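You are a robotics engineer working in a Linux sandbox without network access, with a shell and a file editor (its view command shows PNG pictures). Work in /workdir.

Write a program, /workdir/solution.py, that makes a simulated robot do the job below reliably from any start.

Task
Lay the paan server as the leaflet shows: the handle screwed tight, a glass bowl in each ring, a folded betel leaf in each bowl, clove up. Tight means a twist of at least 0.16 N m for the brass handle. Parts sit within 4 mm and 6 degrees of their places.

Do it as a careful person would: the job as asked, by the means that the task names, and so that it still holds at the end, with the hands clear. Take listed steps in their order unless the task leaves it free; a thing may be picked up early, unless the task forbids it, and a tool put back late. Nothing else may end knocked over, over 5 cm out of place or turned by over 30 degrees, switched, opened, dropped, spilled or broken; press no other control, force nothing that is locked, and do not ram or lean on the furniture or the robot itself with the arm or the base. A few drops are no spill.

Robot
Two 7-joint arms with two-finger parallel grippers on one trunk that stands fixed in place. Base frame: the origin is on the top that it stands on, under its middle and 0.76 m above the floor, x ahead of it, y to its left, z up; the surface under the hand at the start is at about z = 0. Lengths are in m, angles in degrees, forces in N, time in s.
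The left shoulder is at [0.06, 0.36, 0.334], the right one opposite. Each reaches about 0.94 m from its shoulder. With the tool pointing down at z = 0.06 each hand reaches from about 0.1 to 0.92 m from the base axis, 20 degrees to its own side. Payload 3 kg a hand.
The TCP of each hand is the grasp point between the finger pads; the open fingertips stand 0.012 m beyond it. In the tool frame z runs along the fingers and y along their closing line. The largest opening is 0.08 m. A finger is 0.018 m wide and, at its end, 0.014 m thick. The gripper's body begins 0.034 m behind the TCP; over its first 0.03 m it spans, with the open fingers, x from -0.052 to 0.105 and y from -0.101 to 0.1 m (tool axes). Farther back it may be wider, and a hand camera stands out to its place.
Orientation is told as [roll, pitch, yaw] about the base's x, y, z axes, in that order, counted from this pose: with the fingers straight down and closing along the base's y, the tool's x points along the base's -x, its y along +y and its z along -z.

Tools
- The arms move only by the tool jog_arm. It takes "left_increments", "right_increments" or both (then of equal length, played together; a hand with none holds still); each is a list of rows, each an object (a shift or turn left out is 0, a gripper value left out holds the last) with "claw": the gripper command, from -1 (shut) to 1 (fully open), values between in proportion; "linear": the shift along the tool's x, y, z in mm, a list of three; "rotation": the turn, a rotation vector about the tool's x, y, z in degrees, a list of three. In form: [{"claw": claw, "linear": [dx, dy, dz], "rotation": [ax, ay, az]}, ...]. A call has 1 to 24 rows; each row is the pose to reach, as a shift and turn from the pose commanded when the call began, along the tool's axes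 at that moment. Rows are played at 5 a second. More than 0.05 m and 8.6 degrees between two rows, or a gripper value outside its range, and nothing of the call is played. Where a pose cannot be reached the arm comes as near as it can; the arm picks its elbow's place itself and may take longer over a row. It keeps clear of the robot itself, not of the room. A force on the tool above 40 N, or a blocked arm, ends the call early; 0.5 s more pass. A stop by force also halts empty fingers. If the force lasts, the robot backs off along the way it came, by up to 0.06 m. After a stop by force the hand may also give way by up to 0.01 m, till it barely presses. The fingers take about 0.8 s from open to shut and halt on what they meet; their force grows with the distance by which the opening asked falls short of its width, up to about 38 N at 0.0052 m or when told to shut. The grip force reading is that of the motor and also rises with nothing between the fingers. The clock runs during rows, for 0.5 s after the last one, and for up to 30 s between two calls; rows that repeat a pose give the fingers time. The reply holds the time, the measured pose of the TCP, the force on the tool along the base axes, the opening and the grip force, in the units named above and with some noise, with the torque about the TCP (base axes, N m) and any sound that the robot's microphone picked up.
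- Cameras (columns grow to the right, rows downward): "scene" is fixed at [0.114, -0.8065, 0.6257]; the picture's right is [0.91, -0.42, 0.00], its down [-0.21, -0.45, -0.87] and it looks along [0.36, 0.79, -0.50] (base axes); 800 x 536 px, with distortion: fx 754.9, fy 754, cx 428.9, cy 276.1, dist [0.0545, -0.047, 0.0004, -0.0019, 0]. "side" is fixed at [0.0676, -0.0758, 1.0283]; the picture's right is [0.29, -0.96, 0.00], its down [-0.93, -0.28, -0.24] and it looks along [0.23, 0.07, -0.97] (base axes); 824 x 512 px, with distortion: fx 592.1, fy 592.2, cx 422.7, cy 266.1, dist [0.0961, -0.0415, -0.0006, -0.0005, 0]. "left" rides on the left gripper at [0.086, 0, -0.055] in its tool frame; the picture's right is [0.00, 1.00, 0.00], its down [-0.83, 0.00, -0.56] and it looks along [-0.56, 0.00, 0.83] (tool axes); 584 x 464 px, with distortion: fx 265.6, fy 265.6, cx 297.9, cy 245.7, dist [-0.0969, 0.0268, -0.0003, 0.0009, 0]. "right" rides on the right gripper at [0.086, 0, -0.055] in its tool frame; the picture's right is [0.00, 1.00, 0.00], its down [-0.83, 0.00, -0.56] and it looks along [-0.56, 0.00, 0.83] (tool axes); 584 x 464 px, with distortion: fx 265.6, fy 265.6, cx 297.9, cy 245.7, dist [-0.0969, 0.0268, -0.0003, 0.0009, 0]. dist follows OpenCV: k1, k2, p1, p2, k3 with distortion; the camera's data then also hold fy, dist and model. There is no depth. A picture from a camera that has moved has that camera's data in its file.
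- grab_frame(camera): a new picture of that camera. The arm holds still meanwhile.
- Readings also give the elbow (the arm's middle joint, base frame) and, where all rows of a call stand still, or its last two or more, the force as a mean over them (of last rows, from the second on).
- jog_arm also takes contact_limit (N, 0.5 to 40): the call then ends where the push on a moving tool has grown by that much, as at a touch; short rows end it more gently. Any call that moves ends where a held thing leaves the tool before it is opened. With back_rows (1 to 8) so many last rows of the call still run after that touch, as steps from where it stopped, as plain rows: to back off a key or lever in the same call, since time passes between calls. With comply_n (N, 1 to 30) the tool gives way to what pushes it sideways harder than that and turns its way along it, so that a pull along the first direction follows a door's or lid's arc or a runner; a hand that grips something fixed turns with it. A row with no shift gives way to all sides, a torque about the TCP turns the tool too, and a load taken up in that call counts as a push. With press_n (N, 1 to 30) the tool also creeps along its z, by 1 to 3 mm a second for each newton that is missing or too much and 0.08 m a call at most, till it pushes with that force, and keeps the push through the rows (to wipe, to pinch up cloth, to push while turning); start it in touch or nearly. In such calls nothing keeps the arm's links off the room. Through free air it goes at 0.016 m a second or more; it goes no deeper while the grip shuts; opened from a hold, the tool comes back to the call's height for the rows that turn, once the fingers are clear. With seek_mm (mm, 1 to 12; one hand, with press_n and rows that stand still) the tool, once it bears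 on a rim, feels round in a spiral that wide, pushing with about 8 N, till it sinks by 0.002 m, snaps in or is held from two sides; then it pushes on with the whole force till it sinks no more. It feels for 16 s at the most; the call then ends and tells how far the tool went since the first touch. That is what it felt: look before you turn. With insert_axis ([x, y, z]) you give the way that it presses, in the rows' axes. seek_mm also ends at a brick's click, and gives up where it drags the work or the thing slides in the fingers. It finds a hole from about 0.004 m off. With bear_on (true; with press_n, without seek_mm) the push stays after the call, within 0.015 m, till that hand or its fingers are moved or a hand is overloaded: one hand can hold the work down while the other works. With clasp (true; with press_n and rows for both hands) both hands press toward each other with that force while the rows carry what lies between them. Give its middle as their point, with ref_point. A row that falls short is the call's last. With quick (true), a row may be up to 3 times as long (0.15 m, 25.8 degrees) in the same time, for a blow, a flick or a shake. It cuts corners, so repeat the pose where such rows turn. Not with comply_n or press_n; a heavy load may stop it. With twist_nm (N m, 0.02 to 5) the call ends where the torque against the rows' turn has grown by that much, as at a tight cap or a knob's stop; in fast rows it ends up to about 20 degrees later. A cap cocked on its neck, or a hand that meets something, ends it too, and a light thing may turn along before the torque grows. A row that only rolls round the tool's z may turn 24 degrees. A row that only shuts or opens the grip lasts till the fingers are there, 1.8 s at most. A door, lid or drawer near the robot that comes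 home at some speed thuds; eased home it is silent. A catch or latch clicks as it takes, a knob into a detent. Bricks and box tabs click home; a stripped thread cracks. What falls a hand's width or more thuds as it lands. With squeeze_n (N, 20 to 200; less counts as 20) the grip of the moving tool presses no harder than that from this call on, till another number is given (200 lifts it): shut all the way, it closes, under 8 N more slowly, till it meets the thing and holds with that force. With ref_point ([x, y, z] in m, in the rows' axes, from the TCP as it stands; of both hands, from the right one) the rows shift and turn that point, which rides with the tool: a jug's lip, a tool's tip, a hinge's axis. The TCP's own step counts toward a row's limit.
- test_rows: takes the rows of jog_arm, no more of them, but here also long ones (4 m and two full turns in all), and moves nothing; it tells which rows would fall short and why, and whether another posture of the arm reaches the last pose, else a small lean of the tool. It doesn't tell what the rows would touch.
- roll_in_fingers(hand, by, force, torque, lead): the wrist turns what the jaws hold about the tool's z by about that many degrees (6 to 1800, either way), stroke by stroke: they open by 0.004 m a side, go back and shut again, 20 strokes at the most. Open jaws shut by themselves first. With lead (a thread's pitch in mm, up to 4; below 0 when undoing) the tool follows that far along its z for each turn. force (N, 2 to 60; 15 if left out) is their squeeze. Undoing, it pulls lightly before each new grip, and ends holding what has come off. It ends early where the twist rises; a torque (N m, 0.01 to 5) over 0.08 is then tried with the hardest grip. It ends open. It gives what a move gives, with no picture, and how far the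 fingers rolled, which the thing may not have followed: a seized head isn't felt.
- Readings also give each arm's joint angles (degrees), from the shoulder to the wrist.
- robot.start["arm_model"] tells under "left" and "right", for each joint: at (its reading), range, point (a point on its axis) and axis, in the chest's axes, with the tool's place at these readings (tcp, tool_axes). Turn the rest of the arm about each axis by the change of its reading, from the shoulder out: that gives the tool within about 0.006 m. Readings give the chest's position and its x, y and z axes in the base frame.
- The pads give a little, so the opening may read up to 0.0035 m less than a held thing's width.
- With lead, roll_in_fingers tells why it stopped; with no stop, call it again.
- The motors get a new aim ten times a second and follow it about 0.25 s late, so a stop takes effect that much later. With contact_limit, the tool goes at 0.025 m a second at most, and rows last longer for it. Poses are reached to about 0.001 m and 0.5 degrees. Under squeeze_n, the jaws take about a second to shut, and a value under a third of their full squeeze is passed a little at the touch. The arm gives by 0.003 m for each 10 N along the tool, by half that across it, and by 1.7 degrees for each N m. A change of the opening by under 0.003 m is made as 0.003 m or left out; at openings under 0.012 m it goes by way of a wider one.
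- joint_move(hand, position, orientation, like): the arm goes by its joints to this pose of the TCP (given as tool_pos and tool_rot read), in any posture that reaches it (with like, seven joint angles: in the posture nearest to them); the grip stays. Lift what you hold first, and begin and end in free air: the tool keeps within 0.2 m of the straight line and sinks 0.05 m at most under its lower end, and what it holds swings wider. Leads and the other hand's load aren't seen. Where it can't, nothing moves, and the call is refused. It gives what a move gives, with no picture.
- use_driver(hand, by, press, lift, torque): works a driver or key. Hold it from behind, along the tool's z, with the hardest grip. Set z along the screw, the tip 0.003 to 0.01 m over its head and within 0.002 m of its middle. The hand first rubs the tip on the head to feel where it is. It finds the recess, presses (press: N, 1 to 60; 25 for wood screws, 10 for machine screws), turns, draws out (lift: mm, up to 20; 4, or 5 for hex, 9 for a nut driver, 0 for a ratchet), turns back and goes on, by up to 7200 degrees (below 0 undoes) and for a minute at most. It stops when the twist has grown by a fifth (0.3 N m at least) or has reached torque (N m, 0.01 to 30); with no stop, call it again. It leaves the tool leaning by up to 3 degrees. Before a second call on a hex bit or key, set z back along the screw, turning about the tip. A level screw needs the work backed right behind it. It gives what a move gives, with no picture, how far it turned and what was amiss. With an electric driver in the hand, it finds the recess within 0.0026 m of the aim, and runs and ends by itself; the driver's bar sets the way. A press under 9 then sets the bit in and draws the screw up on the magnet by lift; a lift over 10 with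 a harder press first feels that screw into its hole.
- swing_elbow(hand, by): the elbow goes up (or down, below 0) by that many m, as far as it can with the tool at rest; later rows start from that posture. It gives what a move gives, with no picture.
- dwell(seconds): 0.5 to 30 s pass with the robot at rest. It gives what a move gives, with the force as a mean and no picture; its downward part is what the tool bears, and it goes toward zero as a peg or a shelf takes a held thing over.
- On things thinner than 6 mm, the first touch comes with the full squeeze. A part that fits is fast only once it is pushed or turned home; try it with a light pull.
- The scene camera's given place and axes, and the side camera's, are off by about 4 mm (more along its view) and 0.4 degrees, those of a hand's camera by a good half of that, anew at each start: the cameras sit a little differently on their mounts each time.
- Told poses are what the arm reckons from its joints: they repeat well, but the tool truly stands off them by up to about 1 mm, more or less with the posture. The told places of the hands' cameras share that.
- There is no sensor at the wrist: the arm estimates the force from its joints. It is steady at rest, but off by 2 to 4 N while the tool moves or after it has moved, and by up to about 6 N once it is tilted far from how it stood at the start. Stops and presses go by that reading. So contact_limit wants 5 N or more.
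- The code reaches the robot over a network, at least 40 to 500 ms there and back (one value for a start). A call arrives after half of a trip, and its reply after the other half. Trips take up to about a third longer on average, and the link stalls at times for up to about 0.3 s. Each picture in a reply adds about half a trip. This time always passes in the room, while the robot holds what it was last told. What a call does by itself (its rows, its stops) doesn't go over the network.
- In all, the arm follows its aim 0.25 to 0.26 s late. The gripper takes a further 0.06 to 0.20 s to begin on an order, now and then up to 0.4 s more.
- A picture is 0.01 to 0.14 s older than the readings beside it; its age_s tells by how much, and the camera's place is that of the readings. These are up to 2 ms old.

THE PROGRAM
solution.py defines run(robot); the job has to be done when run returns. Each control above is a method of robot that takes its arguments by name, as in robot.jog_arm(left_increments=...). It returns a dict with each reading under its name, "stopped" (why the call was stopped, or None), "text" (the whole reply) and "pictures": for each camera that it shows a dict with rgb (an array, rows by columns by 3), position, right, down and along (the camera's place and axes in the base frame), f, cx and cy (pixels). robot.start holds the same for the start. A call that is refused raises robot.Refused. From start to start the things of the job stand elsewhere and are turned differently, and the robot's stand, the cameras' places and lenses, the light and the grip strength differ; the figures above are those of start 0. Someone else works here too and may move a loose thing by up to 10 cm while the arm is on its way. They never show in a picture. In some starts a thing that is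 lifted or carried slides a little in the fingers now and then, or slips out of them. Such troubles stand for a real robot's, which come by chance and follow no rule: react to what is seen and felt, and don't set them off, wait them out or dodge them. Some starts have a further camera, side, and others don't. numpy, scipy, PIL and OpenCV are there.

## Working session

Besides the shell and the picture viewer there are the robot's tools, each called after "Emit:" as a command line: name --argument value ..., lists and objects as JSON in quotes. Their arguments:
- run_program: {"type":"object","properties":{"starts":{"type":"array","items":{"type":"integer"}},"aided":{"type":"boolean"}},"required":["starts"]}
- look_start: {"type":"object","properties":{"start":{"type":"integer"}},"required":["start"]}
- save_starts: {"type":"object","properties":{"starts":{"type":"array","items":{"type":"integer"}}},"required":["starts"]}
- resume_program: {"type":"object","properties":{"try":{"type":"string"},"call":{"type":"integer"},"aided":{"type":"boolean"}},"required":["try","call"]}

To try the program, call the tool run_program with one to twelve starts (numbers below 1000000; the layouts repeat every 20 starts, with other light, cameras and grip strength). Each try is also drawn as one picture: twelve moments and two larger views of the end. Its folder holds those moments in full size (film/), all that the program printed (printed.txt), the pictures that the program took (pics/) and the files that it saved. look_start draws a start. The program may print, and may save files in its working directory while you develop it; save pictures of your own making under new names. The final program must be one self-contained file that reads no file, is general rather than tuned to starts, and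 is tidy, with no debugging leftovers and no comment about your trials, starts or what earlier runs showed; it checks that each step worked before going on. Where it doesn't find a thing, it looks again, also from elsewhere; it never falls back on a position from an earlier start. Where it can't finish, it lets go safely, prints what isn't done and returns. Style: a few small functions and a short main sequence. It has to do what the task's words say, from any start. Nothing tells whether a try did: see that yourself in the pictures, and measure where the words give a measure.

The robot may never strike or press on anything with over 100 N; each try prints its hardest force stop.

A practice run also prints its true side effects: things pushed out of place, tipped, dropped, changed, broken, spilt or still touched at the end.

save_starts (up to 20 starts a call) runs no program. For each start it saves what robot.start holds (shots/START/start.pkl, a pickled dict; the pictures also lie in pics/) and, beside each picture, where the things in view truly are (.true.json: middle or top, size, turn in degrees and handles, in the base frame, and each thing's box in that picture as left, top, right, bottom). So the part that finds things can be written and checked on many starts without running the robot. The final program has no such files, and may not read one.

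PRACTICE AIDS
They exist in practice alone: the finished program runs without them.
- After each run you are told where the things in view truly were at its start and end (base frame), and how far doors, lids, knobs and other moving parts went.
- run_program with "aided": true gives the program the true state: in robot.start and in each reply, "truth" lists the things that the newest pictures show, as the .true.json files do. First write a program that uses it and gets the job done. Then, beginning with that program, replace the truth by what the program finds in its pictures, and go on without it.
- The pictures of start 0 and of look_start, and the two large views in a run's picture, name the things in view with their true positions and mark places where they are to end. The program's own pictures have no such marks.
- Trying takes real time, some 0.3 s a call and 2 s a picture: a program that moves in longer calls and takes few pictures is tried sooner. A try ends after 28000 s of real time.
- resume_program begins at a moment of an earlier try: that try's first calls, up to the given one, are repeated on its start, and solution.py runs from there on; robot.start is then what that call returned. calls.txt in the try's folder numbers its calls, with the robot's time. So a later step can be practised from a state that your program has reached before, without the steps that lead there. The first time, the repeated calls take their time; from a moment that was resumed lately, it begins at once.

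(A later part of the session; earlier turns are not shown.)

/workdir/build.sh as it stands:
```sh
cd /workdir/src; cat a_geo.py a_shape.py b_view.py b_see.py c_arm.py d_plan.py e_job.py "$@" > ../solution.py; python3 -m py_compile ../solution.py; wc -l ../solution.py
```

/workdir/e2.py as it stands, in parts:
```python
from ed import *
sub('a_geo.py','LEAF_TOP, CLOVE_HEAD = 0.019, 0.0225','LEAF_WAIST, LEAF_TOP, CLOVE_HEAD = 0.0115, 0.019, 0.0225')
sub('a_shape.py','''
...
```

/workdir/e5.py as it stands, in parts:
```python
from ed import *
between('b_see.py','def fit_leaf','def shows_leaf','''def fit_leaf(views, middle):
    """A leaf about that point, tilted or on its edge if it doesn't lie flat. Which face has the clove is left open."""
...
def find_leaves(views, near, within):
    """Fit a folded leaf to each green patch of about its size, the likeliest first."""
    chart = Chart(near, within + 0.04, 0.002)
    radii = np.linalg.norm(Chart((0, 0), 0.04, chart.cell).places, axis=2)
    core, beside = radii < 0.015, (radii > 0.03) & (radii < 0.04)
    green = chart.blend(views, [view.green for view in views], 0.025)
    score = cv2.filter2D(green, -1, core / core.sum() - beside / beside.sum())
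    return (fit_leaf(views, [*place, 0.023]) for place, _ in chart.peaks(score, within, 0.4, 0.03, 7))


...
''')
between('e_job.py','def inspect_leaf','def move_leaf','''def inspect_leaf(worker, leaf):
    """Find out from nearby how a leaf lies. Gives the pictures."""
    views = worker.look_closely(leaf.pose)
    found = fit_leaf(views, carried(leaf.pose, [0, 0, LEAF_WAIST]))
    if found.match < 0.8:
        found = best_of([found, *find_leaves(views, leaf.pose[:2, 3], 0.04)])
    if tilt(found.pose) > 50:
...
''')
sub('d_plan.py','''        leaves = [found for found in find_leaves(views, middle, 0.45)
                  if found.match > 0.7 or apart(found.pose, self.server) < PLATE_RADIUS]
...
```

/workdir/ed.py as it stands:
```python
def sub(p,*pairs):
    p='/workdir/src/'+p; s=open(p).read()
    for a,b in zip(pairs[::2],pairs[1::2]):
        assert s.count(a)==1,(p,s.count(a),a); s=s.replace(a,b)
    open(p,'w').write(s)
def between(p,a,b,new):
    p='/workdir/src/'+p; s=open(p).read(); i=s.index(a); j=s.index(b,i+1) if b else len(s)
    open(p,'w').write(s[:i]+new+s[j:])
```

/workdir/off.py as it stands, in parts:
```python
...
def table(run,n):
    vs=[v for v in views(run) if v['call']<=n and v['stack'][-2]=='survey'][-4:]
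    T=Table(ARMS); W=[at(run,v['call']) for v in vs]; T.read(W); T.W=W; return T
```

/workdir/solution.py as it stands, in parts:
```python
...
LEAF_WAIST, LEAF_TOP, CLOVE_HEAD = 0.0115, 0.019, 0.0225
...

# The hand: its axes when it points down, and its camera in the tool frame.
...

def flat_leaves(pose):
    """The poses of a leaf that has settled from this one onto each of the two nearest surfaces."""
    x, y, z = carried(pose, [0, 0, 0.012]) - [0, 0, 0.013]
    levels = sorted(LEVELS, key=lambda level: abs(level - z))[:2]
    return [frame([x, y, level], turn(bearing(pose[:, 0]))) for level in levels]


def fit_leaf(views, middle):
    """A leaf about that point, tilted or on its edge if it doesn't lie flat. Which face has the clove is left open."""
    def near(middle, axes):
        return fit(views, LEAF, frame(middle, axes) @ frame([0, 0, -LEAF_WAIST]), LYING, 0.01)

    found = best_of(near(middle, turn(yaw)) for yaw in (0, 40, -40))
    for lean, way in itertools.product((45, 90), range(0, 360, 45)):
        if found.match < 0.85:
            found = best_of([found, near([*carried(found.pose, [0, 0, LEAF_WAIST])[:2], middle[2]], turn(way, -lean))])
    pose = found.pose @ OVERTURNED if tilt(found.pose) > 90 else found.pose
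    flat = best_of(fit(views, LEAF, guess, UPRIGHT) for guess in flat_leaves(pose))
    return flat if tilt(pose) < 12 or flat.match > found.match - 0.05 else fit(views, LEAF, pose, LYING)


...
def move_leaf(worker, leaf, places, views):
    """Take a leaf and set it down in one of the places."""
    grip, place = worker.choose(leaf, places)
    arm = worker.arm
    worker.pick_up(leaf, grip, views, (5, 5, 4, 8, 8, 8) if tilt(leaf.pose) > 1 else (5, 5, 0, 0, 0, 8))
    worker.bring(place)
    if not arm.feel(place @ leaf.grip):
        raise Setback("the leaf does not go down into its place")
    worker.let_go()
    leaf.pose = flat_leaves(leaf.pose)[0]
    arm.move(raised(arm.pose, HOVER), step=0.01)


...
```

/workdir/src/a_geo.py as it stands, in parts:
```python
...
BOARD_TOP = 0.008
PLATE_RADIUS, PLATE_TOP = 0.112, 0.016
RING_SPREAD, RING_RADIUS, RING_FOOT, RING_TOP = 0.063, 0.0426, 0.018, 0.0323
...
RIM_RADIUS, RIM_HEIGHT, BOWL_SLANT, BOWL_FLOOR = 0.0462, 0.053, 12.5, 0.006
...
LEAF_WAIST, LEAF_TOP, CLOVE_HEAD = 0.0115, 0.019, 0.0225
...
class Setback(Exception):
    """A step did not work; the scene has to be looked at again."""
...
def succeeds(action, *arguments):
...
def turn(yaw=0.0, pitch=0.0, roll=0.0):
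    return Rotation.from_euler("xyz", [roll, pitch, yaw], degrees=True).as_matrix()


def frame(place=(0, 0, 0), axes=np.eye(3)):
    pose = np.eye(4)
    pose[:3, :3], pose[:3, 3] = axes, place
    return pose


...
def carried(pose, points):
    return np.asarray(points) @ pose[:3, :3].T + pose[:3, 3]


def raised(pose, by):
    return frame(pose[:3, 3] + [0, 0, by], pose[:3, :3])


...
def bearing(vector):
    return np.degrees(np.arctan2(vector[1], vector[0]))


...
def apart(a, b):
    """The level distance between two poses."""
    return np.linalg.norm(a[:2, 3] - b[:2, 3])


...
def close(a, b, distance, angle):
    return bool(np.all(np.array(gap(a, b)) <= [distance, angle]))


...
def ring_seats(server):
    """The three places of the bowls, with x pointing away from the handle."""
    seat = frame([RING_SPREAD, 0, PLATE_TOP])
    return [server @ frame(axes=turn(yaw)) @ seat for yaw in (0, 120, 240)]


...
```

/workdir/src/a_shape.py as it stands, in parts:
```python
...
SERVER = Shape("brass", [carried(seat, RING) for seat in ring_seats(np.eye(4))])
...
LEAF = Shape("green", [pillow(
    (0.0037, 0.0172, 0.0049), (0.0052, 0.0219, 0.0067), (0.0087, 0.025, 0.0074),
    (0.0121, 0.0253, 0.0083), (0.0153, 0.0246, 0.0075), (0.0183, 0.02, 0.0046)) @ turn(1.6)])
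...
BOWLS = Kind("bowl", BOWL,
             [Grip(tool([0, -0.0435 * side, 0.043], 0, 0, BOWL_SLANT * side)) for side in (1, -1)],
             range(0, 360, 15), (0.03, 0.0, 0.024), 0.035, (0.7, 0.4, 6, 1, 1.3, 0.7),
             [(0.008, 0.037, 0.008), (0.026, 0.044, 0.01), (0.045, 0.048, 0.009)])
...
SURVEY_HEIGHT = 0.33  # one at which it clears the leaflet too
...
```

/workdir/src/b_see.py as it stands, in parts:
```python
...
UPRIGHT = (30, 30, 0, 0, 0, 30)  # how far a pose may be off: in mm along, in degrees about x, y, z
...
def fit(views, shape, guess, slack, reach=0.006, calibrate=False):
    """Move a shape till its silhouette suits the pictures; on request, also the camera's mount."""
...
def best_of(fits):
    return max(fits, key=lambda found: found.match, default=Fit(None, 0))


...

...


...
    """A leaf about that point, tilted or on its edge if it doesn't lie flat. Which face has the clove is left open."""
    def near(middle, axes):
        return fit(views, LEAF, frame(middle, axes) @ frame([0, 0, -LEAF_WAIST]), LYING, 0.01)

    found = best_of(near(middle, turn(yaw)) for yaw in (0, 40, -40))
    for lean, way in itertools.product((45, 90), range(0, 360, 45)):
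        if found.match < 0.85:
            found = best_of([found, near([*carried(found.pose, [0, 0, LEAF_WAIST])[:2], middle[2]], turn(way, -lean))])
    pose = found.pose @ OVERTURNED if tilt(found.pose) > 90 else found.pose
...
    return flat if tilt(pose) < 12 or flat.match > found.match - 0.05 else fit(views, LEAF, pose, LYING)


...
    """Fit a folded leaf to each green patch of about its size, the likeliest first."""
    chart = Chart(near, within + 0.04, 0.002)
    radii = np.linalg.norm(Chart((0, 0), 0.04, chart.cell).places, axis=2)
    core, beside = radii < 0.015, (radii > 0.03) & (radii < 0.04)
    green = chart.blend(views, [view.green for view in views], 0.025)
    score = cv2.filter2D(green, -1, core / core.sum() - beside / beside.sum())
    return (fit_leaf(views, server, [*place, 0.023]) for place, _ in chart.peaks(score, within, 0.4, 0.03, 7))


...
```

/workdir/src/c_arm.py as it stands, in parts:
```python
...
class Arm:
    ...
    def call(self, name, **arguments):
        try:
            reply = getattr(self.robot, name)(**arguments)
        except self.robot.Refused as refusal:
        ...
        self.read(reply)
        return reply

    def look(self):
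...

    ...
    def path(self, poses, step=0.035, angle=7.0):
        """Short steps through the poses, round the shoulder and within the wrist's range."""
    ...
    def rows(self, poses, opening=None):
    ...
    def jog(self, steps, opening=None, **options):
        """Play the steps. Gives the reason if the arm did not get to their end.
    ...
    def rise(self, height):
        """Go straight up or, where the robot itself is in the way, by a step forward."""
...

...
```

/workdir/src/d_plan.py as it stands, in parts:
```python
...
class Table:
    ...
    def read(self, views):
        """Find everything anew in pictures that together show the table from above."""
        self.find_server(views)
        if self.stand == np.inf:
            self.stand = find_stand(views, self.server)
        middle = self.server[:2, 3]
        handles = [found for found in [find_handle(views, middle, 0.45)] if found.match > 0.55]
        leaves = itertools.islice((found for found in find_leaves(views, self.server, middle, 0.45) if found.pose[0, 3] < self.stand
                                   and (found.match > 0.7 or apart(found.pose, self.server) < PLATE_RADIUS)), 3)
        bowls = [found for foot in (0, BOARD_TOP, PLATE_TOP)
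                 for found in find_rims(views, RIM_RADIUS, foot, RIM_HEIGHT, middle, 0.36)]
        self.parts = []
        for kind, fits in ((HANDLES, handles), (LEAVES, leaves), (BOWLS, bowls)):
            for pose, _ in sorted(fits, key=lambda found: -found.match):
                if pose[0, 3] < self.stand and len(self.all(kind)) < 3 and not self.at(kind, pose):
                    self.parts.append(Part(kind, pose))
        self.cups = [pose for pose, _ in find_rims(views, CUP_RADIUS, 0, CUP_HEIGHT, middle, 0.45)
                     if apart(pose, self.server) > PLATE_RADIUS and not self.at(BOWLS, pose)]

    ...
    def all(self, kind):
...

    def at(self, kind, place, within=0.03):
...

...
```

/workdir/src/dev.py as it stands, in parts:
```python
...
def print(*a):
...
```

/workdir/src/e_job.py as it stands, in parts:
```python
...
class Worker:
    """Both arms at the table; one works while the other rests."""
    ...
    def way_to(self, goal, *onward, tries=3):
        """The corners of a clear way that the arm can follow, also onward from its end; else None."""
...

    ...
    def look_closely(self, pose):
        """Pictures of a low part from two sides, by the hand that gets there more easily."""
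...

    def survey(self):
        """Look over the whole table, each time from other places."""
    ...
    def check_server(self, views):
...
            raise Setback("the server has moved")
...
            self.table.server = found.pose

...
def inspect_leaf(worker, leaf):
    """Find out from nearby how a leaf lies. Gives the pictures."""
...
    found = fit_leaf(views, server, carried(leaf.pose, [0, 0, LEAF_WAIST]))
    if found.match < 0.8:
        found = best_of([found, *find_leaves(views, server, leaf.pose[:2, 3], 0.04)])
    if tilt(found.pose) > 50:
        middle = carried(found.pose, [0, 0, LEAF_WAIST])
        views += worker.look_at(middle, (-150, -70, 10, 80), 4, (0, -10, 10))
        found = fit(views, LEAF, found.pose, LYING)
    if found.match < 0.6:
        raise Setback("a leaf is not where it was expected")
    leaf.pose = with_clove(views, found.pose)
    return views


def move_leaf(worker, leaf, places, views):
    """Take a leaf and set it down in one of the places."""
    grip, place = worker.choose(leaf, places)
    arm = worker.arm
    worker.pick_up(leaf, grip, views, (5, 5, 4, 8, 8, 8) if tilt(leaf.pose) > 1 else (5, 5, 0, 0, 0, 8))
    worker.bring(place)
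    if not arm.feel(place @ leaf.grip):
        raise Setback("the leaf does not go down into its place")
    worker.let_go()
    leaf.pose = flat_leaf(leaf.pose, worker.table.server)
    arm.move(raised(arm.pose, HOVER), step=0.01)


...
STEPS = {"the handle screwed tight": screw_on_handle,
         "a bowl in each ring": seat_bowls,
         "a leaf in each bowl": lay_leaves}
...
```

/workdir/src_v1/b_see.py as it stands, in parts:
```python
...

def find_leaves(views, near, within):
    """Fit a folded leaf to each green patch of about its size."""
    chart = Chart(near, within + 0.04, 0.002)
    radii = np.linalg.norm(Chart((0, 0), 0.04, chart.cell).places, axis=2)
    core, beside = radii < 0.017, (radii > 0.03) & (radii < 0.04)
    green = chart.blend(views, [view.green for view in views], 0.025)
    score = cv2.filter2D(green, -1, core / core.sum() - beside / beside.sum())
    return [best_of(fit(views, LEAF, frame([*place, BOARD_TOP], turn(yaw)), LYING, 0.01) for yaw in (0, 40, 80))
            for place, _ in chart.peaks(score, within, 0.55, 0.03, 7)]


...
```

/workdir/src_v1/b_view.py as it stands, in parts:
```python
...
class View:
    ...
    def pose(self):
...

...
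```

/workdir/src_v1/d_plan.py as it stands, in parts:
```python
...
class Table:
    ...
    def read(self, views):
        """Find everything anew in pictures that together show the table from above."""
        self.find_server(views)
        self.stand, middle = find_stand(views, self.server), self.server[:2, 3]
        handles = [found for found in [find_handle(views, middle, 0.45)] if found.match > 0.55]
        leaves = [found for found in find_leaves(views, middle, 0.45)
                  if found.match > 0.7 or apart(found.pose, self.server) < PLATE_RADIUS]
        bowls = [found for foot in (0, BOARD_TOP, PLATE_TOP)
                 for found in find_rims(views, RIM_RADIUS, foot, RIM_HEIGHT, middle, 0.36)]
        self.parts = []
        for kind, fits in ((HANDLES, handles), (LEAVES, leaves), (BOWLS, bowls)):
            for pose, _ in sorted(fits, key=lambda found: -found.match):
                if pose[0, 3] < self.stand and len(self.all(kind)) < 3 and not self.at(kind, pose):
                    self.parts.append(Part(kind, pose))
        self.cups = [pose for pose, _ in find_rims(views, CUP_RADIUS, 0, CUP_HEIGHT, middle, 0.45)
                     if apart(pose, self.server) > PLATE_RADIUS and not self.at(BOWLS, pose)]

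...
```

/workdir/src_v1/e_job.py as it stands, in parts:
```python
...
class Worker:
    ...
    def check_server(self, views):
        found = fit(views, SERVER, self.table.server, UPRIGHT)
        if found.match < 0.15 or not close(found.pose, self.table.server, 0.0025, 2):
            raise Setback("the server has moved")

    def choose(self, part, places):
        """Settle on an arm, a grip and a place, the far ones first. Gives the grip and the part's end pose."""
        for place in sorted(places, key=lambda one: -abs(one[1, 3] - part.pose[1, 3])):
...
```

```bash
cd /workdir && python3 - <<'E'
from ed import *
sub('a_geo.py','LEVELS = (0, BOARD_TOP, PLATE_TOP, PLATE_TOP + BOWL_FLOOR)  # what a leaf may lie on\n','')
between('b_see.py','def flat_leaves(pose):','def fit_leaf(','''def flat_leaf(pose, server):
    """The pose of a leaf that has settled from this one: in a bowl, or on the plate, a board or the table."""
    middle = frame(carried(pose, [0, 0, LEAF_WAIST]), turn(bearing(pose[:, 0])))
    level = BOARD_TOP * (middle[2, 3] > LEAF_WAIST + 0.005)
    if apart(middle, server) < PLATE_RADIUS:
        level = PLATE_TOP + BOWL_FLOOR * any(apart(middle, seat) < RING_RADIUS for seat in ring_seats(server))
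    return raised(middle, level - middle[2, 3])


''')
sub('b_see.py','    flat = best_of(fit(views, LEAF, guess, UPRIGHT) for guess in flat_leaves(pose))\n','    flat = fit(views, LEAF, flat_leaf(pose, server), UPRIGHT)\n',
'def fit_leaf(views, middle):','def fit_leaf(views, server, middle):',
'def find_leaves(views, near, within):','def find_leaves(views, server, near, within):',
'(fit_leaf(views, [*place, 0.023])','(fit_leaf(views, server, [*place, 0.023])')
sub('d_plan.py','find_leaves(views, middle, 0.45)','find_leaves(views, self.server, middle, 0.45)')
sub('e_job.py','flat_leaves(leaf.pose)[0]','flat_leaf(leaf.pose, worker.table.server)',
'''    views = worker.look_closely(leaf.pose)
    found = fit_leaf(views, carried''','''    views, server = worker.look_closely(leaf.pose), worker.table.server
    found = fit_leaf(views, server, carried''',
'*find_leaves(views, leaf.pose[:2, 3], 0.04)','*find_leaves(views, server, leaf.pose[:2, 3], 0.04)',
'''        found = fit(views, SERVER, self.table.server, UPRIGHT)
        doubt = 1 if len(views) > 1 else 2
        if found.match < 0.15 or not close(found.pose, self.table.server, 0.0035 * doubt, 2 * doubt):
            raise Setback("the server has moved")
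        if doubt == 1 and found.match > 0.45:
''','''        sure = len(views) > 1
        found = fit(views, SERVER, self.table.server, (30, 30, 0, 0, 0, 30 * sure))
        if found.match < 0.15 or not close(found.pose, self.table.server, 0.004 if sure else 0.007, 2):
            raise Setback("the server has moved")
        if sure and found.match > 0.45:
''')
E
cat src/throw.py src/d_bowl.py; grep -n "stops so far" runs/032_start102/log.txt | head -1;  grep -v "test:" runs/032_start102/log.txt | grep -m1 -B8 "stops so far" | cut -c1-190
```

```text
# ---- dev only: let things fall to test the recovery
_bring=Worker.bring;_N={}
def _br(s,place):
    p=s.load;k=p.kind.name;a=s.arm
    if p.lift>0.01 and p.kind is not AWKWARD_LEAVES and _N.get(k,0)<len(_DROP.get(k,())):
        _N[k]=_N.get(k,0)+1
        if _DROP[k][_N[k]-1]:
            rg=np.random.default_rng(int(abs(a.pose[:3].sum())*1e7)+_SPY.n)
            way=s.way_to(raised(place,p.lift)@p.grip,tries=10);st=a.path([a.pose,*way],0.01)
            i=int(rg.uniform(0.25,0.95)*len(st));a.jog(st[:i+1])
            if k=='leaf':
                d=turn(rg.uniform(0,360))@[0.03,0,0];P=a.pose.copy()
                Q=[raised(P,0.02),frame(P[:3,3]+[0,0,0.05]+d*.5,turn(0,*rg.uniform(-17,17,2))@P[:3,:3])]
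                if s.table.room(a.hull(Q[1]),s.table.posts(p))>0.01:
                    r=a.rows([Q[0],Q[1],Q[1]],0.02);a.call('jog_arm',quick=True,**r)
                else: a.grip(0.02)
                a.grip(0.0045)
            else: a.grip(p.kind.openings[2]);a.jog([raised(a.pose,0.02),raised(a.pose,0.04)]);a.grip(0)
            print('  dropped',k,_SPY.n,a.pose[:3,3].round(3))
    return _bring(s,place)
Worker.bring=_br
_DROP={'bowl':[1,0,1]}
del STEPS["a leaf in each bowl"]
99:   call 262 t 523.8 ['stops so far: 1, the hardest at 40 N']
 clove 252 True yaw 29.5 leaf [224  62  16] t0.0 err [ 1.5  1.4 -4.5] T0 y0.5 f1.00
 fit 252 check_server r 2 m0.58 server [255   6   0] t0.0 err [0.4 0.6 0. ] T0
 fit 257 grasp r 1 m1.00 leaf [224  65  16] t0.0 err [ 1.9  4.  -4.5] T0 y0.3
 fit 257 grasp r 3 m0.79 leaf [224  63  16] t0.0 err [ 1.6  1.8 -4.5] T0 y0.4
 fit 257 grasp r 1 m0.58 leaf [224  63  16] t0.0 err [ 1.7  2.4 -4.5] T0 y0.4
   stop 259 stopped in row 8 (right hand): the force on the to rows 8 from [0.2238, 0.0634, 0.0773] [2.1, -0.6, 0.6] to [0.2244, 0.0631, 0.0508] [-0.2, 0.0, 1.0] 0.0126 0.4
   stop 260 stopped in row 1 (right hand): the force on the to rows 1 from [0.2244, 0.0631, 0.0508] [-0.2, 0.0, 1.0] to [0.2247, 0.0631, 0.0506] [0.4, -0.6, -0.8] 0.0126 0.2
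   stop 261 stopped in row 1 (right hand): the force on the to rows 1 from [0.2247, 0.0631, 0.0506] [0.4, -0.6, -0.8] to [0.2237, 0.0639, 0.0494] [0.6, -0.7, 1.1] 0.0126 0.0
   call 262 t 523.8 ['stops so far: 1, the hardest at 40 N']
```

```bash
cd /workdir && cat > src/x5.py <<'E'


# ---- dev only: let bowls fall and take pictures of them
def _drop(s,place):
    p=s.load;a=s.arm;rg=np.random.default_rng(int(abs(a.pose[:3].sum())*1e7)+_SPY.n)
    way=s.way_to(raised(place,p.lift)@p.grip,tries=10);st=a.path([a.pose,*way],0.02)
    i=int(rg.uniform(0.1,0.85)*len(st));a.jog(st[:max(i-4,0)+1]);k=max(i-4,0)+1
    r=a.rows(st[k:i+5])
    for j,row in enumerate(r[a.hand+'_increments']):
        if k+j>=i: row['claw']=0.012/0.04-1
    a.call('jog_arm',**r);s.load=None;a.rise(0.2)
    raise Setback('dropped %d'%_SPY.n)
def _sb(worker):
    table=worker.table;keep=Worker.bring;done=[]
    for k,bowl in enumerate(sorted(table.all(BOWLS),key=lambda b:b.pose[0,3])):
        Worker.bring=keep if k==int(_SPY.start['left_tool_pos'][0]*1e4)%3 else _drop
        empty=[s for s in ring_seats(table.server) if not table.at(BOWLS,s,0.08)]
        others=[b.pose[:3,3] for b in table.all(BOWLS) if b is not bowl]
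        if not succeeds(move_bowl,worker,bowl,sorted(empty,key=lambda seat:-abs(seat[1,3]-bowl.pose[1,3])),worker.views):
            worker.arm.rise(SURVEY_HEIGHT);worker.arm.look()
            c=[t for t in _SPY.truth if t['name']=='glass serving bowl']
            if c:
                t=max(c,key=lambda t:min(np.linalg.norm(t['centre'][:2]-o[:2]) for o in others))
                bowl.pose=frame(np.array(t['centre'])-[0,0,0.02]);done.append(bowl);print('landed',np.round(t['centre'],3),t['tilt'])
    for b in done: succeeds(worker.look_closely,raised(b.pose,0.02))
    worker.survey()
STEPS["a bowl in each ring"]=_sb
del STEPS["a leaf in each bowl"]
E
sh build.sh dev.py x5.py
```

```text
1435 ../solution.py
```

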